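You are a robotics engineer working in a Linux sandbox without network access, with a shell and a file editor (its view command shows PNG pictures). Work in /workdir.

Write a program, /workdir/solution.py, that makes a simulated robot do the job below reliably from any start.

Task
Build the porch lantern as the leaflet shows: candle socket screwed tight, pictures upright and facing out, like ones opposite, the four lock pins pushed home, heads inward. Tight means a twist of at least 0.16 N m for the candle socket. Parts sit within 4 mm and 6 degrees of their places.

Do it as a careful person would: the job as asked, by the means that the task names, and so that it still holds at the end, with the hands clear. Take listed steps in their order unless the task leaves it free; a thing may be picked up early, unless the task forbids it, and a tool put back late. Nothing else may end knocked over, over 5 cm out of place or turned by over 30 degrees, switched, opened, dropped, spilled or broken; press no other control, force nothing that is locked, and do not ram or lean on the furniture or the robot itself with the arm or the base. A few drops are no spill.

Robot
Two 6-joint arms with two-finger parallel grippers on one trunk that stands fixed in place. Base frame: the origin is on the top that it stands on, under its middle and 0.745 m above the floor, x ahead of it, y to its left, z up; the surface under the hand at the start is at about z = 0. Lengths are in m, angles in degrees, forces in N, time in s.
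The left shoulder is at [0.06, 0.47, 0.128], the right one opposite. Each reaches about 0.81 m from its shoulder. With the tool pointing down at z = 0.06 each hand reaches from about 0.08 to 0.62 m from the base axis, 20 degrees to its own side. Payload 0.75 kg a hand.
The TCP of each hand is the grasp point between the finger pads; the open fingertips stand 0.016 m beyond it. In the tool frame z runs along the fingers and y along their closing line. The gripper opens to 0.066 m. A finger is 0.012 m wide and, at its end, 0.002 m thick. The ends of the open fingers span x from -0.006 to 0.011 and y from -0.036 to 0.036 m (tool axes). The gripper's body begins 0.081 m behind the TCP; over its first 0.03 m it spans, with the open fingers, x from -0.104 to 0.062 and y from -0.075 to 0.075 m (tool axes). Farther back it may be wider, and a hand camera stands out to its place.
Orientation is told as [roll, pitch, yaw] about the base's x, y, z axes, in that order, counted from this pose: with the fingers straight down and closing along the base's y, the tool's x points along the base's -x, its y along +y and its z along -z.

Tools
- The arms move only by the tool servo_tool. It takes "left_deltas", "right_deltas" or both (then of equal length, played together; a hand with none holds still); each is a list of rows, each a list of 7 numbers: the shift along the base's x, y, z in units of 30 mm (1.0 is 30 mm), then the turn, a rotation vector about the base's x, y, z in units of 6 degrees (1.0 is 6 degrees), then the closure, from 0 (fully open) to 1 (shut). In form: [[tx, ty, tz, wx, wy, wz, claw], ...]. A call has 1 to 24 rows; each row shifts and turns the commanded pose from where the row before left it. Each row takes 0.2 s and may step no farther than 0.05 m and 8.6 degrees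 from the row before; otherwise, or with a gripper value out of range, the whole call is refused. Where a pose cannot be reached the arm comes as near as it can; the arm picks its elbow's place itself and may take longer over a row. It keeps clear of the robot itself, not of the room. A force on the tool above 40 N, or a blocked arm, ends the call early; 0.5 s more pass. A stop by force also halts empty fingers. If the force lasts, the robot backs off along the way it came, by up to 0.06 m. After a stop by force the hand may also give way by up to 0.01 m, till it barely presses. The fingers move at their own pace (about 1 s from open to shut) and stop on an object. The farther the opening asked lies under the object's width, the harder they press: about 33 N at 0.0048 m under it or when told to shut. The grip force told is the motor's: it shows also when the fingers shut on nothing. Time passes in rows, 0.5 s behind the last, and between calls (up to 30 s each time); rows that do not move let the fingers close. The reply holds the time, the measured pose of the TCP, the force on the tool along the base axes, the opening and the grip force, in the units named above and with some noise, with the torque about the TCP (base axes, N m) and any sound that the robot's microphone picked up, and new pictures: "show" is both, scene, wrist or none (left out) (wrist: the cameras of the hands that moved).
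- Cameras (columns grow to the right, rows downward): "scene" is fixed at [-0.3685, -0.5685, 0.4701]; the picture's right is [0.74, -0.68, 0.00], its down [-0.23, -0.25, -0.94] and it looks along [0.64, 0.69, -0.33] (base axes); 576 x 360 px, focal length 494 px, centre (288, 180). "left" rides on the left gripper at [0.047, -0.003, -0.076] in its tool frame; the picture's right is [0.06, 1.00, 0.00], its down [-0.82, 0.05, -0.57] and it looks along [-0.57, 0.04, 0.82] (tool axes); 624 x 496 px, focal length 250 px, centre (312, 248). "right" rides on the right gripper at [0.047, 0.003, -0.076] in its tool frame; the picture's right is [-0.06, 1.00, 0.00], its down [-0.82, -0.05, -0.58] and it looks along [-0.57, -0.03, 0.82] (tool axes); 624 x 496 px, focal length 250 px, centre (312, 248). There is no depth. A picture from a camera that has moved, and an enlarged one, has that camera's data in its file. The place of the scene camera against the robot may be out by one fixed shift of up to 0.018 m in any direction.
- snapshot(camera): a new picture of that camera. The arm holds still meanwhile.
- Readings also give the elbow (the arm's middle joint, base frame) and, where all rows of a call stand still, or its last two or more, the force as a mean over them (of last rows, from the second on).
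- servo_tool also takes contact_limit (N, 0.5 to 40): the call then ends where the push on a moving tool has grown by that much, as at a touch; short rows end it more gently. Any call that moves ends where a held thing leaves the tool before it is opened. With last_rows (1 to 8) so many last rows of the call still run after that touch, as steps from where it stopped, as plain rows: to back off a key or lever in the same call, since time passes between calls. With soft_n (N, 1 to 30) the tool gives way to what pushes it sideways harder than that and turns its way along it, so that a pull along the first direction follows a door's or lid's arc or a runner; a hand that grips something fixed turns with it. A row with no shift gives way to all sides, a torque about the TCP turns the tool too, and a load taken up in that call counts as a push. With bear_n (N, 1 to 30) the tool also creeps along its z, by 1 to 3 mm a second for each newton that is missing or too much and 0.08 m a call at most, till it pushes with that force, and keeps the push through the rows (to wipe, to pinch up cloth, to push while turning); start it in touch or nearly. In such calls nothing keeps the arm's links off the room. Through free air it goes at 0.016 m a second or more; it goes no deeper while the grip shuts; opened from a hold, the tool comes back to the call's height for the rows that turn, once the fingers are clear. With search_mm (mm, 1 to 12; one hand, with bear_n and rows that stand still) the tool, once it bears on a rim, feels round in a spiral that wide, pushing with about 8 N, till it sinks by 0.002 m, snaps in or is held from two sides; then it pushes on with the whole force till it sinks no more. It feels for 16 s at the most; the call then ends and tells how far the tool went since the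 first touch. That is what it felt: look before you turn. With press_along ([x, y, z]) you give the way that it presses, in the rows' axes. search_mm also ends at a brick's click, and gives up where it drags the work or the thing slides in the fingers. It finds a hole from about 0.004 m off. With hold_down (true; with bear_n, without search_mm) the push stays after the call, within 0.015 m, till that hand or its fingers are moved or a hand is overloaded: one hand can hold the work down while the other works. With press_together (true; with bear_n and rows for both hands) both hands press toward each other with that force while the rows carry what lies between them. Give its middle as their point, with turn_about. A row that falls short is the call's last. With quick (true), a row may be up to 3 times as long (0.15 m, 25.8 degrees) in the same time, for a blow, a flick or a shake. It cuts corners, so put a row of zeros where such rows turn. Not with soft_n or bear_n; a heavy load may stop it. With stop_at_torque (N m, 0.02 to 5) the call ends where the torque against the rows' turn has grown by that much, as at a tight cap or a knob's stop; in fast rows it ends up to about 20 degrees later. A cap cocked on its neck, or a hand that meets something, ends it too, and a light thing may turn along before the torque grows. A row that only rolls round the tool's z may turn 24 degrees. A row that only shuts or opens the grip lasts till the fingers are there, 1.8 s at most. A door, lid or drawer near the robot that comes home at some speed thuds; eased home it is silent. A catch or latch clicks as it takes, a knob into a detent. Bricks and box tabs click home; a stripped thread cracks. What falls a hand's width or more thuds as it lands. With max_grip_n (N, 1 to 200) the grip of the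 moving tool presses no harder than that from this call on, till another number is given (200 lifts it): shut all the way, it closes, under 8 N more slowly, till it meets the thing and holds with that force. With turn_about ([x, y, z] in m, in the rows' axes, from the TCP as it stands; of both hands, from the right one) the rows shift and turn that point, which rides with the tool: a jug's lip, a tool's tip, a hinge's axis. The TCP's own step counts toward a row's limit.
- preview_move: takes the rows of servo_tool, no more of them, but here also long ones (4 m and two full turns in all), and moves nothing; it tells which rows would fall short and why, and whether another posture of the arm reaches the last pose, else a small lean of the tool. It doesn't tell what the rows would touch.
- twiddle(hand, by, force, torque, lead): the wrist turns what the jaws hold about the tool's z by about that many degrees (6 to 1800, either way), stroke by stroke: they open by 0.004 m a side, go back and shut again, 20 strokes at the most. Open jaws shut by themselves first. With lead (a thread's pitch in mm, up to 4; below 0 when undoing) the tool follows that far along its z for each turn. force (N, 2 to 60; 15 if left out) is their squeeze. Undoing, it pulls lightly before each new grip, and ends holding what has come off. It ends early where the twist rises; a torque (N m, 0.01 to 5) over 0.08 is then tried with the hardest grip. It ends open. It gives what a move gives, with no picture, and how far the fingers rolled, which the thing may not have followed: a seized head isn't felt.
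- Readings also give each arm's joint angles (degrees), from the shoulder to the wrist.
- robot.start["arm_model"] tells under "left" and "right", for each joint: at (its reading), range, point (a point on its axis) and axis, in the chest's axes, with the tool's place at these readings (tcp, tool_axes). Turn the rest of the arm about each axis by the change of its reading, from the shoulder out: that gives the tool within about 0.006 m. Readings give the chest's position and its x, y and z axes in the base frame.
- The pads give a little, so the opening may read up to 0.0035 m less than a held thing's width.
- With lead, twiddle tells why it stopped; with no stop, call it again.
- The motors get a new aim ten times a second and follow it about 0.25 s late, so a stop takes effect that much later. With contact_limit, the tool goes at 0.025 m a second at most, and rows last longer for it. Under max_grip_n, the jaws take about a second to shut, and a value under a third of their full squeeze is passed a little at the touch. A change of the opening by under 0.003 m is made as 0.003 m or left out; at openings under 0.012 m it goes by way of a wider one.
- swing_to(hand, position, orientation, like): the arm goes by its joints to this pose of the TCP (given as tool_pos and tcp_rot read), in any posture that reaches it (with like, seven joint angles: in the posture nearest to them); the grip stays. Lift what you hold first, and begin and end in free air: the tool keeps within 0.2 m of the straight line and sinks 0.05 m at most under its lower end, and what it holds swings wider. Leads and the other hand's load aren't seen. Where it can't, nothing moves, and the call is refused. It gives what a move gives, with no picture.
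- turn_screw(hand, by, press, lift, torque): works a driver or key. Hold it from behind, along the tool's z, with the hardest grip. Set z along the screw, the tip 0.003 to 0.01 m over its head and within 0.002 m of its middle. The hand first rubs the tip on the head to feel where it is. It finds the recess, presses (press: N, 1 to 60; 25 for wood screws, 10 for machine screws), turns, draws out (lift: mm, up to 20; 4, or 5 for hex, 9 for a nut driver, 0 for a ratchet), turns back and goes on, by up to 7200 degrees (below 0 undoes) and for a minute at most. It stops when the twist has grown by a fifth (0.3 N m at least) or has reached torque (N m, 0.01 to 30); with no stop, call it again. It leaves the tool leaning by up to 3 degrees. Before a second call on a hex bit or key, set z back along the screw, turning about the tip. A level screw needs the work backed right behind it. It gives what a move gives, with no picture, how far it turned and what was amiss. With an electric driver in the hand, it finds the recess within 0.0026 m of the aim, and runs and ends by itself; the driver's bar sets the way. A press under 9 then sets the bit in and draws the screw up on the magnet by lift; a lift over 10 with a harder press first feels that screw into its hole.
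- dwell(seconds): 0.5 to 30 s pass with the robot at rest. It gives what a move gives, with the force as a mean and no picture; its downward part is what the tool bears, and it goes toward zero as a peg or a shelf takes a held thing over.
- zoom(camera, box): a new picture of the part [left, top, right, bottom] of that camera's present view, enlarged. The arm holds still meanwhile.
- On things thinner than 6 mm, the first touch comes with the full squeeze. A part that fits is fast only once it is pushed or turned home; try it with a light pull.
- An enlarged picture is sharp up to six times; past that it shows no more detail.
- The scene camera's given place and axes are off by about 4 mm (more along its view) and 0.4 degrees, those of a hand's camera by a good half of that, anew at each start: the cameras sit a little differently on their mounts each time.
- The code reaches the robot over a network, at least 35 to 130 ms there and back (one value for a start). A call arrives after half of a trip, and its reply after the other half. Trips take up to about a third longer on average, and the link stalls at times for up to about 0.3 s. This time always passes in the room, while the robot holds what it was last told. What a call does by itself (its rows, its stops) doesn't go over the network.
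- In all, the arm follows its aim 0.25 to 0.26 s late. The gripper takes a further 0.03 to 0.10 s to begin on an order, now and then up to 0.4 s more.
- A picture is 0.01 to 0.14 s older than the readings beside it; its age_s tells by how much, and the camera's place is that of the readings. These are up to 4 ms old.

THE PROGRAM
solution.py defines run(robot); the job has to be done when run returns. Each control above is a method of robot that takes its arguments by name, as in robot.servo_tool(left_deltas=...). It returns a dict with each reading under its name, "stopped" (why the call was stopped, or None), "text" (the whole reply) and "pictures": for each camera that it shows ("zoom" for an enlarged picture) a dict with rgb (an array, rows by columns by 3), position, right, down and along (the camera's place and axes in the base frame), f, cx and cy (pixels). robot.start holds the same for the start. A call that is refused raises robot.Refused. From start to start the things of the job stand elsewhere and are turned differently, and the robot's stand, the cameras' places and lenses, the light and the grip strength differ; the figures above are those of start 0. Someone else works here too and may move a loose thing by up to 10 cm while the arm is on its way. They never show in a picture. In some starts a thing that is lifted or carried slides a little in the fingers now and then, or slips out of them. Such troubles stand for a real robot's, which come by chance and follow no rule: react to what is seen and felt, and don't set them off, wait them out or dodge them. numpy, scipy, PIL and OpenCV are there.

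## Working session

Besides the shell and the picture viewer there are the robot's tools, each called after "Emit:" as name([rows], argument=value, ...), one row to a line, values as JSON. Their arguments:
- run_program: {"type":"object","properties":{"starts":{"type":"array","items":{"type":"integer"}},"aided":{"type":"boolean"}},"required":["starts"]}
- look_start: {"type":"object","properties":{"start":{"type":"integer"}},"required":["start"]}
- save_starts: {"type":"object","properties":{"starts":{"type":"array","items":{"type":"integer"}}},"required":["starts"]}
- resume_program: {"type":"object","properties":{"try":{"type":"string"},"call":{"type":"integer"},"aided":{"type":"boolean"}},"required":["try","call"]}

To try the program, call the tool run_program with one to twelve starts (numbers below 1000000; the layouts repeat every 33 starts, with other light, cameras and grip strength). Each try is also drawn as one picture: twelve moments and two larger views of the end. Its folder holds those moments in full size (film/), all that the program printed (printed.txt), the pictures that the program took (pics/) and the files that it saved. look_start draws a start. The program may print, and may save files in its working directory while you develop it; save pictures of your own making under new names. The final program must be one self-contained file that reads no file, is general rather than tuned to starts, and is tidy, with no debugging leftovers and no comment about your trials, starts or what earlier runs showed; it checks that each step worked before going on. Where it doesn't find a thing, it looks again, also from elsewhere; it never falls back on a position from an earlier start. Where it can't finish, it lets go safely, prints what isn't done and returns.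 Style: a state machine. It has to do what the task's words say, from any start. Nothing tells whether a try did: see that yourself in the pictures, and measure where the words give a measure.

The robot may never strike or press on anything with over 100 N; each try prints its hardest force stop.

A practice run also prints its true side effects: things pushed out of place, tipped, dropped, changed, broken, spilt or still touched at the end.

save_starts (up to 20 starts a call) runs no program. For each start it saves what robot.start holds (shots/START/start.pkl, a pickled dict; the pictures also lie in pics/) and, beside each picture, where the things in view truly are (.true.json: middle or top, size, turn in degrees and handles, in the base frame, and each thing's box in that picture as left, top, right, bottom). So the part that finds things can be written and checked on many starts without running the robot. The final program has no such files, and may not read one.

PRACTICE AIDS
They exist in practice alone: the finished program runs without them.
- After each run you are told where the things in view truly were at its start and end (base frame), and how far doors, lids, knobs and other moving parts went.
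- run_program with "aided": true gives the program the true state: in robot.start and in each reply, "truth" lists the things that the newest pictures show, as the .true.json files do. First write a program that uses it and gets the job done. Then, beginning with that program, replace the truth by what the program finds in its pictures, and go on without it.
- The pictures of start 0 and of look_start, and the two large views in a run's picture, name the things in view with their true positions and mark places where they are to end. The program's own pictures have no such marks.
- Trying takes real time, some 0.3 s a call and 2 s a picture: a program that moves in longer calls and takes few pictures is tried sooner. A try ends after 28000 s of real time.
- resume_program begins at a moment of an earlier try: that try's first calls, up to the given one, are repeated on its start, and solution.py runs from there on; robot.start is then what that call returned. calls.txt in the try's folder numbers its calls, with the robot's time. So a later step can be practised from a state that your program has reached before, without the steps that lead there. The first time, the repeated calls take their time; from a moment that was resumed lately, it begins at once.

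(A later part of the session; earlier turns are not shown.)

View /workdir/dev/a.png

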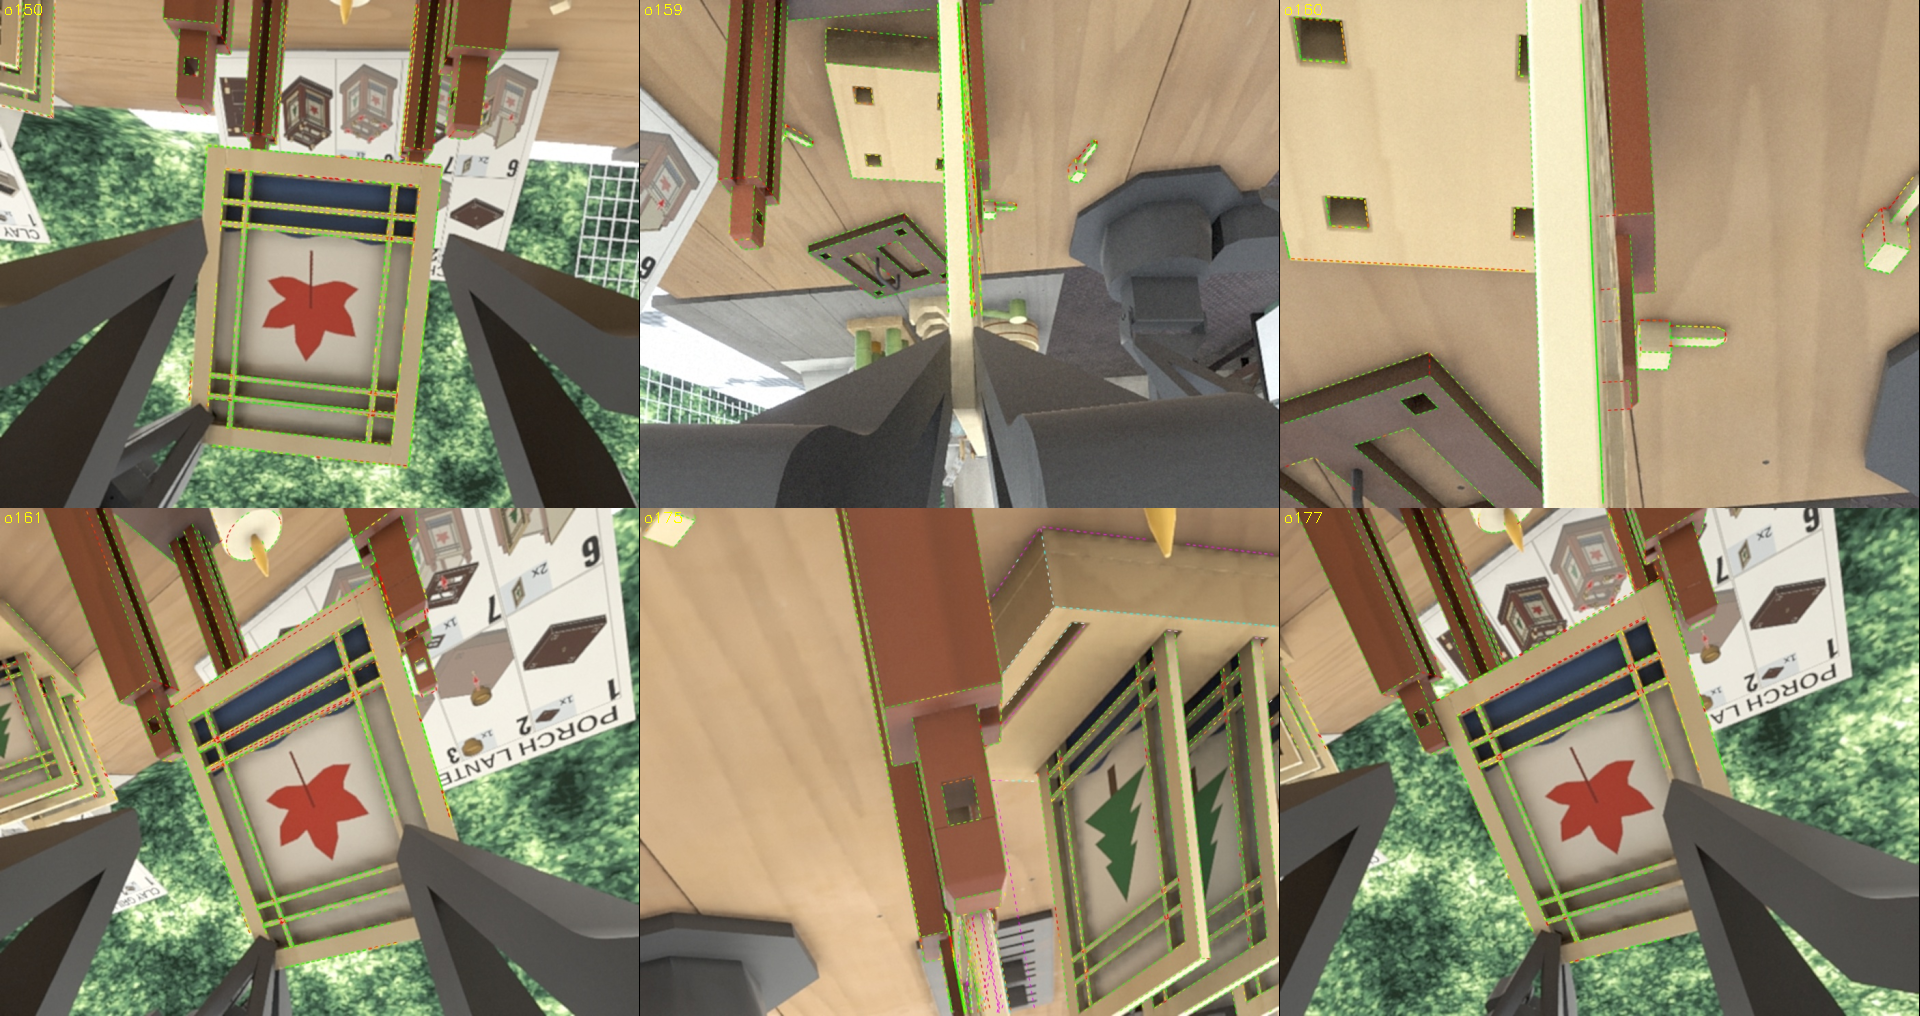

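```bash
cd /workdir; wc -l src/*.py; cat src/a_base.py src/b_shapes.py
```

```text
   179 src/a_base.py
   236 src/b_shapes.py
   196 src/c_vision.py
   250 src/d_world.py
   255 src/e_arm.py
   188 src/f_find.py
   143 src/g_plan.py
   269 src/h_eyes.py
   478 src/i_grips.py
   659 src/z_job.py
  2853 total
"""Builds the porch lantern with two arms.

The program keeps one estimate of both arms' calibration and of the pose of every part, and
improves it by fitting edge models of the parts to each picture. A state machine works through
the leaflet; every state checks its result by sight and touch before the next one begins.
"""
import collections
import contextlib
import itertools

import cv2
import numpy as np
from scipy.sparse.csgraph import dijkstra
from scipy.spatial import ConvexHull
from scipy.spatial.transform import Rotation

MM = 0.001
DEG = np.pi / 180
UP = np.array([0.0, 0.0, 1.0])
TOOL_DOWN = np.diag([-1.0, 1.0, -1.0])
RANDOM = np.random.default_rng(0)
norm = np.linalg.norm


class StepFailed(Exception):
    """A step did not give the result that it was meant to give."""


class Refusal(StepFailed):
    """The robot did not take a call, and nothing moved."""


# ---------------------------------------------------------------- poses

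def rot_x(angle):
    c, s = np.cos(angle), np.sin(angle)
    return np.array([[1, 0, 0], [0, c, -s], [0, s, c]])


def rot_y(angle):
    c, s = np.cos(angle), np.sin(angle)
    return np.array([[c, 0, s], [0, 1, 0], [-s, 0, c]])


def rot_z(angle):
    c, s = np.cos(angle), np.sin(angle)
    return np.array([[c, -s, 0], [s, c, 0], [0, 0, 1]])


def turn(vector):
    """Rotation matrix of a rotation vector."""
    return cv2.Rodrigues(np.array(vector, float))[0]


def turn_vector(matrix):
    """Rotation vector of a rotation or a pose."""
    return Rotation.from_matrix(matrix[:3, :3]).as_rotvec()


def pose(position=(0, 0, 0), rotation=None):
    result = np.eye(4)
    result[:3, 3] = position
    if rotation is not None:
        result[:3, :3] = rotation
    return result


def inverse(frame):
    return pose(-frame[:3, :3].T @ frame[:3, 3], frame[:3, :3].T)


def apply(frame, points):
    return np.asarray(points) @ frame[:3, :3].T + frame[:3, 3]


def raised(frame, height):
    return pose(UP * height) @ frame


def small_pose(step):
    """Pose of a six-vector: a shift and a rotation vector."""
    return pose(step[:3], turn(step[3:]))


def difference(start, end):
    """Six-vector that leads from one pose to another, in the axes of the first."""
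    between = inverse(start) @ end
    return np.r_[between[:3, 3], turn_vector(between)]


def blend(start, end, share):
    return start @ small_pose(difference(start, end) * share)


def adjoint(frame):
    """Takes a small motion in a frame's own axes to the axes of its parent."""
    (x, y, z), rotation = frame[:3, 3], frame[:3, :3]
    result = np.zeros((6, 6))
    result[:3, :3] = result[3:, 3:] = rotation
    result[:3, 3:] = np.array([[0, -z, y], [z, 0, -x], [-y, x, 0]]) @ rotation
    return result


def shortened(vector, amount):
    return vector * max(0, 1 - amount / (norm(vector) + 1e-9))


def limited(vector, length):
    return vector - shortened(vector, length)


def spread(shift, angle):
    """Covariance of a pose from its standard deviations in mm and degrees."""
    return np.diag(np.r_[np.ones(3) * shift * MM, np.ones(3) * angle * DEG] ** 2)


def yaw_of(frame):
    return np.arctan2(frame[1, 0], frame[0, 0])


def tilt_of(frame):
    return np.arccos(np.clip(frame[2, 2], -1, 1))


def tool_rotation(heading, lean, spin=0.0):
    """Tool that points down, leaned towards a heading and spun about its own axis."""
    return rot_z(heading) @ rot_y(-lean) @ TOOL_DOWN @ rot_z(spin)


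# ---------------------------------------------------------------- arm kinematics

UPPER_ARM = np.array([0.06, 0.0, 0.3])
UPPER, CRANK = norm(UPPER_ARM), np.arctan2(UPPER_ARM[0], UPPER_ARM[2])
FOREARM = 0.3
HAND = 0.1997
STRETCH = 0.601
JOINT_LOW = np.array([-150, -100, 14, -168, 9, -168]) * DEG
JOINT_HIGH = np.array([150, 68, 152, 168, 125, 168]) * DEG
JOINT_STOPS = np.array([[-172, -103, 13, -174, 3, -174], [172, 69.8, 156, 174, 125.8, 174]]) * DEG


def links(joints):
    """Poses of the upper arm, the forearm and the tool, seen from the shoulder."""
    upper = rot_z(joints[0]) @ rot_y(joints[1])
    fore = upper @ rot_y(joints[2])
    hand = fore @ rot_z(joints[3]) @ rot_y(joints[4]) @ rot_z(joints[5])
    elbow = upper @ UPPER_ARM
    tool = elbow + fore[:, 2] * FOREARM + hand[:, 2] * HAND
    return pose(rotation=upper), pose(elbow, fore), pose(tool, hand)


def forward(joints):
    return links(joints)[2]


def joint_twists(joints):
    """The tool's motion about the shoulder for a unit turn of each joint."""
    upper, fore, tool = links(joints)
    wrist = tool[:3, 3] - HAND * tool[:3, 2]
    points = np.array([upper[:3, 3], upper[:3, 3], fore[:3, 3], wrist, wrist, wrist])
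    axes = np.array([UP, upper[:3, 1], upper[:3, 1], fore[:3, 2],
                     fore[:3, :3] @ rot_z(joints[3])[:, 1], tool[:3, 2]])
    return np.vstack([np.cross(points, axes).T, axes.T])


def solve_joints(tools):
    """Joint angles for tool poses seen from the shoulder; beyond reach the arm is stretched."""
    x, y, z = np.moveaxis(tools[..., :3, 3] - HAND * tools[..., :3, 2], -1, 0)
    cosine = (x * x + y * y + z * z - UPPER ** 2 - FOREARM ** 2) / (2 * UPPER * FOREARM)
    bend, waist = np.arccos(np.clip(cosine, -1, 1)), np.arctan2(y, x)
    slope = np.arctan2(np.hypot(x, y), z) - np.arctan2(FOREARM * np.sin(bend), UPPER + FOREARM * np.cos(bend))
    first, second, third = np.moveaxis(tools[..., :3, :3], (-2, -1), (0, 1))
    ahead, left = np.cos(waist) * first + np.sin(waist) * second, np.cos(waist) * second - np.sin(waist) * first
    c, s = np.cos(slope + bend), np.sin(slope + bend)
    down, outward = c * ahead - s * third, s * ahead + c * third
    return np.stack([waist, slope - CRANK, bend + CRANK, np.arctan2(left[2], down[2]),
                     np.arctan2(np.hypot(left[2], down[2]), outward[2]), np.arctan2(outward[1], -outward[0])], -1)


# ---------------------------------------------------------------- shapes (lengths in mm)

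def rectangle(half_x, half_y, z, x=0.0, y=0.0):
    return np.array([(x + a * half_x, y + b * half_y, z)
                     for a, b in ((-1, -1), (1, -1), (1, 1), (-1, 1))], float)


def circle(radius, z, corners=32):
    angles = np.arange(corners) * 2 * np.pi / corners
    return np.c_[radius * np.cos(angles), radius * np.sin(angles), np.full(corners, z)]


def box(half_x, half_y, low, high, x=0.0, y=0.0):
    return np.r_[rectangle(half_x, half_y, low, x, y), rectangle(half_x, half_y, high, x, y)]


def drum(radius, low, high):
    return np.r_[circle(radius, low, 12), circle(radius, high, 12)]


def outline(corners):
    return list(zip(corners, np.roll(corners, -1, axis=0)))


def uprights(corners):
    return list(zip(*np.split(corners, 2)))


def wires(corners):
    low, high = np.split(corners, 2)
    return outline(low) + outline(high) + uprights(corners)


def along(edges, spacing):
    """Points spread over line segments, with the index of the segment of each."""
    counts = np.maximum(np.round(spacing), 1).astype(int)
    index = np.repeat(np.arange(len(edges)), counts)
    share = (np.arange(len(index)) - (np.cumsum(counts) - counts)[index] + 0.5) / counts[index]
    return edges[index, 0] + (edges[index, 1] - edges[index, 0]) * share[:, None], index


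class Shape:
    """Convex solids for collisions and sight lines, and the edges that show in a picture.

    A solid is given by its corners, a tube by its radius and the heights of its ends.
    """

    def __init__(self, solids, edges=(), tubes=(), symmetry=1, grain=6):
        self.solids, self.symmetry = solids, symmetry
        self.edges = np.array(edges, float).reshape(-1, 2, 3) * MM
        self.tubes = np.array(tubes, float).reshape(-1, 3) * MM
        self.corners = np.vstack(solids) * MM
        self.centre = (self.corners.min(0) + self.corners.max(0)) / 2
        self.half = self.corners.max(0) - self.centre
        self.radius = norm(self.corners - self.centre, axis=1).max()
        hulls = [ConvexHull(np.array(solid) * MM) for solid in solids]
        planes = [np.unique(hull.equations.round(7), axis=0) for hull in hulls]
        most = max(len(faces) for faces in planes)
        self.planes = np.array([np.resize(faces, (most, 4)) for faces in planes])
        sides = np.vstack([hull.points[hull.simplices[:, pair]]
                           for hull in hulls for pair in ([0, 1], [1, 2], [0, 2])])
        points, _ = along(sides, norm(sides[:, 1] - sides[:, 0], axis=1) / (grain * MM / 2))
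        faces = [np.array([(a, b, 1 - a - b) for a in shares for b in shares if a + b < 1]) @ triangle
                 for hull in hulls for triangle in hull.points[hull.simplices]
                 for shares in [np.arange(0.1, 1, min(0.02 / np.ptp(triangle, axis=0).max(), 1))]]
        points = np.vstack([self.corners, points, *faces])
        _, first = np.unique(np.round(points / (grain * MM)), axis=0, return_index=True)
        self.skin = points[np.union1d(first, np.arange(len(self.corners)))]

    def distance(self, points):
        """Lower bound of each point's distance from the shape; negative inside."""
        return (self.planes[..., :3] @ points.T + self.planes[..., 3:]).max(1).min(0)

    def blocks(self, points, eye, margin):
        """Which of the points the shape, grown by a margin, hides from an eye."""
        start = self.planes[..., :3] @ points.T + self.planes[..., 3:] - margin
        slope = self.planes[..., :3] @ (eye - points).T
        crossing = -start / np.where(np.abs(slope) < 1e-12, 1e-12, slope)
        enter = np.where(slope < 0, crossing, 0).max(1).clip(0)
        leave = np.where(slope >= 0, crossing, 1).min(1).clip(None, 1)
        return (leave > enter).any(0)

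    def contours(self, eye):
        """The edges, with the outlines of the tubes as an eye sees them."""
        lines = [self.edges]
        for radius, low, high in self.tubes:
            half = np.arccos(min(radius / max(np.hypot(eye[0], eye[1]), 1e-6), 1))
            for angle in np.arctan2(eye[1], eye[0]) + np.array([-half, half]):
                x, y = radius * np.cos(angle), radius * np.sin(angle)
                lines.append([[(x, y, low), (x, y, high)]])
        return np.concatenate(lines)


class Group:
    """Shapes that move as one and are fitted to a picture together; each has its pose in the group."""

    def __init__(self, members):
        self.members = [(where, inverse(where), shape) for where, shape in members]

    def blocks(self, points, eye, margin):
        return np.any([shape.blocks(apply(back, points), apply(back, eye), margin)
                       for _, back, shape in self.members], axis=0)

    def contours(self, eye):
        return np.concatenate([apply(where, shape.contours(apply(back, eye))) for where, back, shape in self.members])


PITCH = 60
BASE_TOP = 34
STUD_TOP = 42
POST_FOOT = 22
POST_BODY = 140
POST_TOP = 171
FRAME_THICKNESS = 12
PANEL_HALF_WIDTH = 53
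PANEL_HEIGHT = 139
SOCKET_HEIGHT = 30
SOCKET_FLOOR = 15
POST_PLACES = rectangle(32.5, 32.5, 31)
RACK_SLOTS = (-66, -22, 22, 66)
RACK_FLOOR = 8
CORNERS = ((-PITCH, -PITCH), (PITCH, -PITCH), (PITCH, PITCH), (-PITCH, PITCH))


def base_shape(half=80, low=10.5, mortise=6.9, stud=4):
    plate = box(half, half, low, BASE_TOP)
    edges = wires(plate) + outline(circle(stud - 1, STUD_TOP, 12))
    for x, y in CORNERS:
        edges += outline(rectangle(mortise, mortise, BASE_TOP, x, y))
    return Shape([plate, box(half - 6, half - 6, 0, low), drum(stud, BASE_TOP, STUD_TOP)], edges,
                 [(stud, BASE_TOP, STUD_TOP - 1)], 4)


def post_shape(half=10.85, body=POST_BODY, top=POST_TOP, foot=POST_FOOT, tenon=6, groove=3.3,
               bevel=1.5, hole=3, hole_low=12, hole_high=19):
    """Origin at the lower shoulder; grooves on the +x and +y faces, pin hole along x."""
    shaft = box(half, half, 0, body)
    head, heel = box(tenon, tenon, body, top - 2), box(tenon, tenon, 2 - foot, 0)
    edges = wires(shaft) + uprights(head) + uprights(heel)
    edges += outline(rectangle(tenon - bevel, tenon - bevel, top))
    edges += outline(rectangle(tenon - bevel, tenon - bevel, -foot))
    for side in (-1, 1):
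        edges += [((half, side * groove, 0), (half, side * groove, body)),
                  ((side * groove, half, 0), (side * groove, half, body))]
        window = rectangle((hole_high - hole_low) / 2, hole, side * tenon,
                           body + (hole_low + hole_high) / 2)
        edges += outline(window[:, ::-1])
    tips = [np.r_[block, rectangle(tenon - bevel, tenon - bevel, z)]
            for block, z in ((head, top), (heel, -foot))]
    return Shape([shaft] + tips, edges, grain=5)


def panel_shape(with_front, half=PANEL_HALF_WIDTH, thick=2.5, height=PANEL_HEIGHT, stile=8.9, rail=9.7):
    """Origin in the middle of the lower edge; the picture and the lattice over it face -y."""
    slab, left, right = box(half, thick, 0, height), stile - half, half - stile
    front = [((x, -thick, rail), (x, -thick, height - rail)) for x in (left, -34, -32, 32, 34, right)]
    front += [((left, -thick, z), (right, -thick, z)) for z in (rail, 23, 25, 33, 35, 104, 106, 114, 116, height - rail)]
    return Shape([slab], wires(slab) + front * with_front)


def frame_shape(half=76, thick=FRAME_THICKNESS, hole=6.6, window=46, bar=12, bow=22, top=44):
    """Origin in the middle of the underside; the handle runs along x."""
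    edges = wires(box(half, half, 0, thick))
    for x, y in CORNERS:
        edges += outline(rectangle(hole, hole, thick, x, y))
    for side in (-1, 1):
        edges += outline(rectangle(window, (window - bar) / 2, thick, y=side * (window + bar) / 2))
    handle = [box(bow + 3, 3, top - 6, top)] + [box(3, 3, thick, top, x) for x in (-bow, bow)]
    rim, middle = (half - window) / 2, (half + window) / 2
    bars = [box(half, bar, 0, thick)] + [box(half, rim, 0, thick, y=y) for y in (-middle, middle)]
    bars += [box(rim, half, 0, thick, x) for x in (-middle, middle)]
    return Shape(bars + handle, edges, symmetry=2)


def socket_shape(radius=21, lip=19, bore=17.75, sunk=28.8, neck=12.2, low=13):
    edges = outline(circle(radius, SOCKET_HEIGHT)) + outline(circle(lip, SOCKET_HEIGHT))
    edges += outline(circle(bore, sunk)) + outline(circle(radius, low)) + outline(circle(neck, 0, 24))
    return Shape([drum(radius, low, sunk), drum(neck, 0, low)], edges,
                 [(radius, low, SOCKET_HEIGHT), (neck, 0, low)], 0)


def candle_shape(radius=17, low=1.5, high=51.5, rim=15.9, top=53):
    edges = outline(circle(radius, low)) + outline(circle(rim, top))
    body = np.r_[drum(radius, low, high), circle(rim, top, 12), circle(rim, 0, 12)]
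    return Shape([body, drum(3.5, top, 73)], edges, [(radius, low, high), (3.5, 56, 64)], 0)


def pin_shape(back=13.8, half=5.9, height=15.9, shank=2.7, high=6, taper=22, tip=1.6, tip_low=1,
              tip_high=4.2):
    """Origin on the ground under the front of the head; the tip points along +x."""
    head = box(back / 2, half, 0, height, -back / 2)
    stem = box(taper / 2, shank, 0, high, taper / 2)
    point = np.array([(26, -tip, tip_low), (26, tip, tip_low), (26, -tip, tip_high), (26, tip, tip_high)])
    edges = wires(head) + [stem[pair] for pair in ([0, 1], [3, 2], [4, 5], [7, 6])]
    edges += list(zip(stem[[1, 2, 5, 6]], point)) + outline(point[[0, 1, 3, 2]])
    return Shape([head, np.r_[stem, point]], edges, grain=4)


def holder_shape(half_x, half_y, height, symmetry, holes):
    block = box(half_x, half_y, 0, height)
    return Shape([block], wires(block) + [edge for hole in holes for edge in outline(hole)],
                 symmetry=symmetry, grain=8)


def on_leaflet(across, up):
    """Points of the leaflet, which leans back from the middle of its lower edge."""
    return np.array([(v * np.sin(30.5 * DEG), u, v * np.cos(30.5 * DEG)) for v in up for u in across])


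def leaflet_shape(half=212, height=306):
    sheet = on_leaflet((-half, half), (0, height))
    return Shape([np.r_[sheet, sheet + (4, 0, 0)]], outline(sheet[[0, 1, 3, 2]]), grain=20)


BASE, POST, FRAME = base_shape(), post_shape(), frame_shape()
PANEL, UNREAD_PANEL = panel_shape(True), panel_shape(False)
SOCKET, CANDLE, PIN, LEAFLET = socket_shape(), candle_shape(), pin_shape(), leaflet_shape()
POST_HOLDER = holder_shape(56, 56, 31, 4, [rectangle(6.6, 6.6, 31, x, y) for x, y, _ in POST_PLACES])
LANTERN = Shape([box(80, 80, 0, BASE_TOP + POST_TOP)], grain=10)
PANEL_HOLDER = holder_shape(62, 82, 26, 2, [rectangle(54, 3.1, 26, y=y) for y in RACK_SLOTS])

FINGER = Shape([np.r_[rectangle(6, 1, 16, 2.5, 1), rectangle(29, 12, -45, 2.5, 15),
                      rectangle(29, 12.5, -58, 2.5, 16), rectangle(22, 12, -78, 2.5, 16)]], grain=5)
PALM = Shape([box(30, 76, -108, -77), box(30, 24, -140, -84, -87), box(22, 14, -96, -70, 44),
              box(50, 30, -135, -85, -15), drum(55, -178, -130), drum(42, -235, -178)], grain=12)
FOREARM_LINK = Shape([box(28, 32, -30, 300)], grain=20)
UPPER_LINK = Shape([np.r_[box(30, 40, -30, 300), box(30, 40, 270, 330, 60)]], grain=25)
PEDESTAL = Shape([drum(75, -128, -45), drum(68, -45, 30)], grain=15)
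TRUNK = Shape([drum(48, 0, 50), drum(41, 0, 600) @ rot_y(25 * DEG) + (0, 0, 50)], grain=20)


def finger_poses(opening):
    """The two fingers in the tool's frame; one is the mirror image of the other."""
    return [pose((0, side * opening / 2, 0), np.diag([1.0, side, 1.0])) for side in (1, -1)]
```

```bash
cd /workdir; cat src/c_vision.py src/d_world.py
```

```text
# ---------------------------------------------------------------- pictures

BINS = 8
OPPONENT = np.array([[1 / 3, 1 / 3, 1 / 3], [1.2, -1.2, 0], [0.5, 0.5, -1]], np.float32)


class Lens:
    """The pinhole model of a picture."""

    def __init__(self, data):
        self.focal = data['f']
        self.centre = np.array([data['cx'], data['cy']]) - 0.5
        self.size = np.array(np.shape(data['rgb'])[1::-1])

    def project(self, points):
        """Pixels of points in the camera's frame; points behind it land far outside."""
        depth = points[..., 2:]
        pixels = points[..., :2] / np.maximum(depth, 0.005) * self.focal + self.centre
        return np.where(depth > 0.005, pixels, -1e4)

    def contains(self, pixels, border=3):
        return ((pixels > border) & (pixels < self.size - 1 - border)).all(-1)


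class Picture(Lens):
    """One camera picture with the edge measurements that are made in it."""

    def __init__(self, data, camera=None):
        super().__init__(data)
        self.camera, self.rgb, self.maps = camera, np.asarray(data['rgb'])[..., :3], {}
        self.channels = cv2.GaussianBlur(self.rgb.astype(np.float32), (0, 0), 0.7) @ OPPONENT.T

    def edge_map(self, level):
        """Edge strength by direction, pooled over blocks of `level` pixels."""
        if 0 not in self.maps:
            dx, dy = (cv2.Sobel(self.channels, -1, *order) / 4 for order in ((1, 0), (0, 1)))
            xx, yy, xy = (dx * dx).sum(2), (dy * dy).sum(2), (dx * dy).sum(2)
            light = cv2.blur(self.channels[..., 0], (5, 5)) + 25
            strength = np.clip((np.sqrt(xx + yy) / light - 0.03) / 0.15, 0, 1)
            angle = np.arctan2(2 * xy, xx - yy) / 2
            self.maps[0] = [strength * np.cos(angle - np.float32(k * np.pi / BINS)) ** 12
                            for k in range(BINS)]
        if level not in self.maps:
            layers = []
            for layer in self.maps[0]:
                layer = cv2.dilate(layer, np.ones((level | 1, level | 1)))
                layer = cv2.resize(layer, None, fx=1 / level, fy=1 / level,
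                                   interpolation=cv2.INTER_AREA)
                layer = cv2.GaussianBlur(layer, (0, 0), 1.2) - 0.7 * cv2.blur(layer, (11, 11))
                layers.append(np.pad(layer, 1))
            self.maps[level] = np.array(layers)
        return self.maps[level]

    def edge_score(self, pixels, normals, level):
        """How well an edge of the given direction shows at each pixel."""
        layers = self.edge_map(level)
        bins = np.round(np.arctan2(normals[..., 1], normals[..., 0]) / np.pi * BINS).astype(int)
        cells = np.clip((pixels + 0.5) / level + 1, 0, np.array(layers.shape[:0:-1]) - 1).astype(int)
        return layers[bins % BINS, cells[..., 1], cells[..., 0]]

    def edges_near(self, pixels, normals, reach):
        """Offsets and strengths of the edges met along each normal."""
        steps = np.arange(-np.ceil(reach) - 2, np.ceil(reach) + 2.1, 0.5)
        tangents = normals[:, ::-1] * [1, -1]
        rows = []
        for side in (-2, -1, 0, 1, 2):
            grid = (pixels + side * tangents)[:, None] + normals[:, None] * steps[:, None]
            rows.append(cv2.remap(self.channels, grid.astype(np.float32), None, cv2.INTER_CUBIC,
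                                  borderMode=cv2.BORDER_REPLICATE))
        profile = np.mean(rows, 0)
        slope = norm(profile[:, 4:] - profile[:, :-4], axis=2)
        slant = norm((rows[3] + rows[4] - rows[0] - rows[1])[:, 3:-3] / 3, axis=2)
        light = (profile[:, 5:-1, 0] + profile[:, 1:-5, 0]) / 2 + 25
        before, middle, after = slope[:, :-2], slope[:, 1:-1], slope[:, 2:]
        peak = (middle > before) & (middle >= after)
        offsets = steps[3:-3] + 0.25 * (before - after) / np.minimum(before - 2 * middle + after, -1e-6)
        strength = np.clip(((middle - slant) / light - 0.02) / 0.06, 0, 1)
        return np.where(peak, offsets, 0), strength * peak


class EdgeSamples:
    """Points on the visible edges of a shape, and how they move in the picture with its pose."""

    def __init__(self, picture, shape, relative, hidden):
        eye = inverse(relative)[:3, 3]
        lines = shape.contours(eye)
        length = norm(lines[:, 1] - lines[:, 0], axis=1)
        depth = np.maximum(apply(relative, lines)[..., 2].mean(1), 0.04)
        ends = picture.project(apply(relative, lines))
        span = np.minimum(norm(ends[:, 1] - ends[:, 0], axis=1), length / depth * picture.focal)
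        points, index = along(lines, span / 6)
        keep = picture.contains(picture.project(apply(relative, points)))
        keep[keep] = ~(shape.blocks(points[keep], eye, -0.2 * MM) | hidden(points[keep]))
        self.points, index = points[keep], index[keep]
        self.repeats = np.maximum(np.round(span / 6) * np.clip(10 * MM / length, 1 / 3, None), 1)[index]
        seen = apply(relative, self.points)
        self.pixels = picture.project(seen)
        self.scale = picture.focal / seen[:, 2]
        rays = np.zeros((len(seen), 2, 3))
        rays[:, 0, 0] = rays[:, 1, 1] = 1
        rays[:, :, 2] = -seen[:, :2] / seen[:, 2:]
        shifts = rays @ relative[:3, :3] * self.scale[:, None, None]
        self.motion = np.concatenate([shifts, np.cross(self.points[:, None], shifts)], axis=2)
        tangents = (shifts @ (lines[index, 1] - lines[index, 0])[..., None])[..., 0]
        self.normals = tangents[:, ::-1] * [1, -1] / (norm(tangents, axis=1, keepdims=True) + 1e-12)
        self.across = (self.normals[:, None] @ self.motion)[:, 0]

    def __len__(self):
        return len(self.points)

    def doubt(self, covariance):
        """Typical standard deviation of the edges' places, in pixels."""
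        return np.sqrt(np.percentile(((self.across @ covariance) * self.across).sum(1), 80))


class Fit:
    """A shape's pose in a camera's frame, found from the edges near a first guess."""

    def __init__(self, picture, shape, expected, covariance, hidden, guess):
        self.relative, self.support, self.count, self.merit = guess, 0.0, 0, -np.inf
        stiffness = np.linalg.inv(covariance + spread(0.05, 0.02))
        for widths in ((3, 2.2, 1.6, 1.2, 1), (1.4, 1, 1)):
            samples = EdgeSamples(picture, shape, self.relative, lambda p: hidden(p, self.relative))
            if len(samples) < 10:
                return
            tolerance = np.hypot(0.6, 0.2 * MM * samples.scale)
            variance = 0.4 ** 2 + (0.2 * MM * samples.scale) ** 2 * samples.repeats
            offsets, strength = picture.edges_near(samples.pixels, samples.normals,
                                                   min(2.5 * widths[0] * tolerance.max(), 14))
            pull, step = stiffness @ difference(self.relative, expected), np.zeros(6)
            for width in widths:
                miss = (offsets - (samples.across @ step)[:, None]) / (width * tolerance[:, None])
                match = strength * np.exp(-miss ** 2 / 2)
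                total = match.sum(1) + 1e-9
                weighted = samples.across.T * (total / (total + 0.3) / variance)
                self.information = weighted @ samples.across
                self.gradient = weighted @ ((match * offsets).sum(1) / total)
                step = np.linalg.solve(self.information + stiffness, self.gradient + pull)
            self.gradient = self.gradient - self.information @ step
            self.relative = self.relative @ small_pose(step)
        self.samples, self.matches = samples, match.max(1)
        self.support, self.count = self.matches.mean(), len(samples)
        offset = difference(expected, self.relative)
        self.surprise = np.sqrt(offset @ stiffness @ offset)
        self.merit = self.support - 0.008 * self.surprise ** 2
        self.good = self.support > 0.45 + 2 / self.count and self.surprise < 6

    def apart(self, other):
        """How far the edges of another fit lie from those of this one, as the picture shows them."""
        moved = self.samples.across @ difference(self.relative, other.relative) / self.samples.scale
        return np.sqrt(np.mean(moved ** 2))


def first_guesses(picture, samples, covariance, count=3):
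    """Pose offsets within a covariance at which the edges match best, coarse to fine."""
    doubt = samples.doubt(covariance)
    if doubt < 1.5:
        return []
    some = np.linspace(0, len(samples) - 1, min(len(samples), 140)).astype(int)
    pixels, normals = samples.pixels[some], samples.normals[some]
    motion, across = samples.motion[some], samples.across[some]
    root = np.linalg.cholesky(covariance + spread(0.01, 0.01))
    gains, axes = np.linalg.eigh((across @ root).T @ (across @ root) / len(some))
    draws = RANDOM.normal(size=(2500, 6)) * 1.3
    levels = [level for level in (8, 4, 2) if doubt > 2.5 * level or level == 2] + [2, 1]
    for level in levels:
        moved = pixels + (motion @ (root @ draws.T)).transpose(2, 0, 1)
        score = picture.edge_score(moved, normals, level).mean(1) - 0.002 * (draws ** 2).sum(1)
        order = np.argsort(-score)[:400]
        places, leaders = draws[order] @ (across @ root).T, []
        free = np.ones(len(order), bool)
        while free.any() and len(leaders) < 12:
            first = free.argmax()
            leaders.append(draws[order[first]])
            free &= np.sqrt(((places - places[first]) ** 2).mean(1)) > 1.5 * level
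        jitter = np.minimum(0.6, 0.8 * level / np.sqrt(np.maximum(gains, 1e-9)))
        draws = np.repeat(leaders, 100, axis=0)
        draws += RANDOM.normal(size=draws.shape) * jitter @ axes.T * RANDOM.random((len(draws), 1))
    return [root @ leader for leader in leaders[:count]]


def fit_shape(picture, shape, expected, covariance, hidden, pinned=None):
    """The best fit of a shape near its expected pose, or None where too little of it shows."""
    samples = EdgeSamples(picture, shape, expected, lambda points: hidden(points, expected))
    if len(samples) < 10:
        return None
    if pinned:
        hold = samples.across.T @ samples.across / len(samples) * 4 / pinned ** 2
        covariance = np.linalg.inv(np.linalg.inv(covariance + spread(0.05, 0.02)) + hold)
    guesses = [np.zeros(6)] + first_guesses(picture, samples, covariance)
    fits = [Fit(picture, shape, expected, covariance, hidden, expected @ small_pose(guess))
            for guess in guesses]
    best = max(fits, key=lambda fit: fit.merit)
    return best if best.count else None


# ---------------------------------------------------------------- the estimate of the world

WORK_AREA = np.array([[-0.06, -0.42], [0.68, 0.74]])
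TRUSTED, DOUBTED = 0.75, 0.4


class Node:
    """A frame whose pose on its parent is part of the estimate."""

    def __init__(self, world, parent, local, covariance):
        self.world, self.parent, self.local = world, parent, local
        self.block = world.enrol(self)
        self.forget(covariance)

    def pose(self):
        return self.local if self.parent is None else self.parent.pose() @ self.local

    def own_motion(self):
        return adjoint(self.pose())

    def jacobian(self):
        """The frame's motion in the base frame for a change of each estimated number."""
        result = np.zeros((6, len(self.world.covariance))) if self.parent is None \
            else self.parent.jacobian()
        result[:, self.block] += self.own_motion()
        return result

    def correct(self, step):
        self.local = self.local @ small_pose(step)

    def forget(self, covariance):
        """Drops what is known about the pose and starts anew from a covariance."""
        self.world.covariance[self.block] = self.world.covariance[:, self.block] = 0
        self.loosen(covariance)

    def loosen(self, covariance):
        self.world.covariance[self.block, self.block] += covariance

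    def fade(self, keep, covariance):
        """Lets a passing error decay towards zero and a new one take its place."""
        self.local = blend(np.eye(4), self.local, keep)
        self.world.covariance[self.block] *= keep
        self.world.covariance[:, self.block] *= keep
        self.loosen((1 - keep ** 2) * covariance)


class Linkage(Node):
    """An arm's joints; the estimated numbers are the offsets of their readings."""

    def __init__(self, world, shoulder, covariance):
        super().__init__(world, shoulder, None, covariance)
        self.readings, self.offsets = np.zeros(6), np.zeros(6)

    def pose(self):
        return self.parent.pose() @ forward(self.readings + self.offsets)

    def own_motion(self):
        return adjoint(self.parent.pose()) @ joint_twists(self.readings + self.offsets)

    def correct(self, step):
        self.offsets = self.offsets + step


class Camera(Node):
    """A camera on a hand or in the room."""

    def __init__(self, world, name, parent, local, covariance, data):
        super().__init__(world, parent, local, covariance)
        self.name, self.lens, self.table_colours = name, Lens(data), []


class Body(Node):
    """A thing on the table, in a holder, in a hand or in the lantern.

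    Its agreement is the share of its edges, and of those of its load, that showed in the last pictures.
    """

    def __init__(self, world, name, shape):
        super().__init__(world, None, np.eye(4), np.zeros((6, 6)))
        self.name, self.shape = name, shape
        self.known, self.seat, self.sunk, self.fast = False, None, 0.0, False
        self.kind, self.slack, self.laid, self.last_place = None, None, None, None
        self.doubt_among([])
        self.agreement, self.origin, self.failures = TRUSTED, None, collections.Counter()

    def put(self, parent, where, covariance, slack=None):
        """Sets the body at a pose in the base frame, from now on riding on a parent.

        The slack is the covariance of the shifts that it may make there unnoticed.
        """
        self.parent, self.known, self.slack = parent, True, covariance if slack is None else slack
        self.local = self.laid = where if parent is None else inverse(parent.pose()) @ where
        self.agreement = TRUSTED
        self.failures.clear()
        self.forget(covariance)

    def doubt_among(self, twins):
        """Begins a vote among poses, seen from the present one, in which the body looks nearly alike."""
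        self.twins, self.votes = twins if len(twins) > 1 else [], np.zeros(len(twins))

    def restate(self, change):
        """Moves the body to a pose seen from its present one; its doubts stay as they are in the room."""
        axes, covariance = adjoint(inverse(change)), self.world.covariance
        self.local, self.laid, self.slack = self.local @ change, self.laid @ change, axes @ self.slack @ axes.T
        covariance[self.block] = axes @ covariance[self.block]
        covariance[:, self.block] = covariance[:, self.block] @ axes.T

    def root(self):
        """The body on the table, or in a hand, that carries this one."""
        return self.parent.root() if isinstance(self.parent, Body) else self

    def load(self):
        return [body for body in self.world.bodies if body.known and body is not self and body.root() is self]

    def miss(self):
        """Notes that the body did not show, so that it and its carrier are sought."""
        self.agreement = self.root().agreement = 0.0

    def unseat(self):
        if self.seat:
            self.seat.body = None
        self.seat, self.fast, self.sunk = None, False, 0.0

    def lose(self):
        """Notes that the body is no longer where it was."""
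        self.unseat()
        self.parent, self.local, self.known, self.last_place = None, self.pose(), False, self.middle()

    def middle(self):
        return apply(self.pose(), self.shape.centre)

    def corners(self):
        return apply(self.pose(), self.shape.corners)


class World:
    """Kalman filter over the calibration of arms and cameras and the poses of all bodies."""

    def __init__(self):
        self.nodes, self.bodies, self.arms = [], [], []
        self.covariance = np.zeros((0, 0))
        self.floor, self.area = 0.0, WORK_AREA.copy()

    def enrol(self, node):
        self.nodes.append(node)
        self.covariance = np.pad(self.covariance, (0, 6))
        return slice(len(self.covariance) - 6, len(self.covariance))

    def add(self, name, shape):
        self.bodies.append(Body(self, name, shape))
        return self.bodies[-1]

    def sensitivity(self, observer, body):
        """How a body moves against another frame, in its own axes, with each estimated number."""
        return adjoint(inverse(body.pose())) @ (body.jacobian() - observer.jacobian())

    def doubt(self, observer, body):
        rows = self.sensitivity(observer, body)
        return rows @ self.covariance @ rows.T

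    def solids(self, skip=()):
        """Pose, shape and owner of everything that takes up room."""
        found = [(body.pose(), body.shape, body) for body in self.bodies if body.known]
        found += [(where, shape, arm) for arm in self.arms for where, shape in arm.solids()]
        found.append((np.eye(4), TRUNK, self))
        return [solid for solid in found if solid[2] not in skip]

    def screen(self, camera, where, skip=()):
        """A test of which points, given in a camera's frame, are hidden from it at a pose."""
        own = [arm for arm in self.arms if arm.camera is camera]
        view = inverse(where)
        solids = [(view @ frame, shape, 0.5 * MM if isinstance(owner, Body) else 3 * MM)
                  for frame, shape, owner in self.solids([*skip, *own])]
        solids += [(inverse(camera.local) @ frame, FINGER, 2.5 * MM)
                   for arm in own for frame in finger_poses(arm.opening)]
        centres = np.array([apply(frame, shape.centre) for frame, shape, _ in solids])
        radii = np.array([shape.radius + margin for _, shape, margin in solids])

        def hidden(points):
            result = np.zeros(len(points), bool)
            share = np.clip(centres @ points.T / (points ** 2).sum(1), 0, 1)
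            near = norm(centres[:, None] - share[..., None] * points, axis=2) < radii[:, None]
            for index in np.flatnonzero(near.any(1)):
                frame, shape, margin = solids[index]
                back, some = inverse(frame), near[index] & ~result
                result[some] = shape.blocks(apply(back, points[some]), back[:3, 3], margin)
            return result
        return hidden

    def fit(self, picture, body, pinned=None, slack=0, load=()):
        """Fits a body, with a load, near its expected place; `pinned` says to how many pixels that is right."""
        camera, where = picture.camera.pose(), body.pose()
        screen = self.screen(picture.camera, camera, [body, *load])
        shape = Group([(inverse(where) @ member.pose(), member.shape) for member in (body, *load)])
        return fit_shape(picture, shape, inverse(camera) @ where, self.doubt(picture.camera, body) + slack,
                         lambda points, relative: screen(apply(relative, points)), pinned)

    def track(self, picture, body, load=()):
        """Fits a body that may have shifted, by a little or by its whole slack; tells also whether it has."""
        fit, shifted = self.fit(picture, body, load=load), 0
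        for share, gain, least in ((1 / 16, 0.06, 0), (1, 0.13, MM)):
            if fit and (fit.support < 0.75 or fit.surprise > 4):
                wide = self.fit(picture, body, slack=share * body.slack, load=load)
                if wide and wide.good and wide.count > max(18, 0.75 * fit.count) \
                        and wide.merit > max(fit.merit + gain, 0.55) and fit.apart(wide) > least:
                    fit, shifted = wide, share
        body.loosen(shifted * body.slack)
        if fit and body.parent is None:
            body.agreement += (fit.support - body.agreement) * fit.count / (fit.count + 80)
        return fit, shifted > 0

    def absorb(self, camera, body, fit):
        """Corrects the whole estimate with one fit."""
        damping = np.linalg.inv(np.eye(6) + fit.information @ spread(0.12, 0.08))
        information, gradient = damping @ fit.information, damping @ fit.gradient
        total = np.zeros(len(self.covariance))
        for _ in range(4):
            rows = self.sensitivity(camera, body)
            miss = difference(inverse(camera.pose()) @ body.pose(), fit.relative)
            shared = self.covariance @ rows.T
            gain = shared @ np.linalg.inv(np.eye(6) + information @ rows @ shared)
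            step = gain @ (information @ (miss + rows @ total) + gradient) - total
            total += step
            for node in self.nodes:
                node.correct(step[node.block])
            if np.abs(step).max() < 2e-3:
                break
        self.covariance -= gain @ information @ shared.T
        self.covariance = (self.covariance + self.covariance.T) / 2

    def measure(self, picture, bodies, watched):
        """Fits bodies in a picture, one after another; gives the fit of each that shows.

        What stands on the table is tracked with its load; of the rest, only the watched bodies are tracked.
        """
        carriers, fits = [body for body in bodies if body.parent is None and body.load()], {}
        for body in carriers:
            fit, shifted = self.track(picture, body, body.load())
            if shifted:
                self.absorb(picture.camera, body, fit)
        for body in bodies:
            tracked = body not in carriers and (body.parent is None or body in watched)
            fit = self.track(picture, body)[0] if tracked else self.fit(picture, body)
            if fit:
                fits[body] = fit
                if fit.good:
                    self.absorb(picture.camera, body, fit)
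        return fits
```

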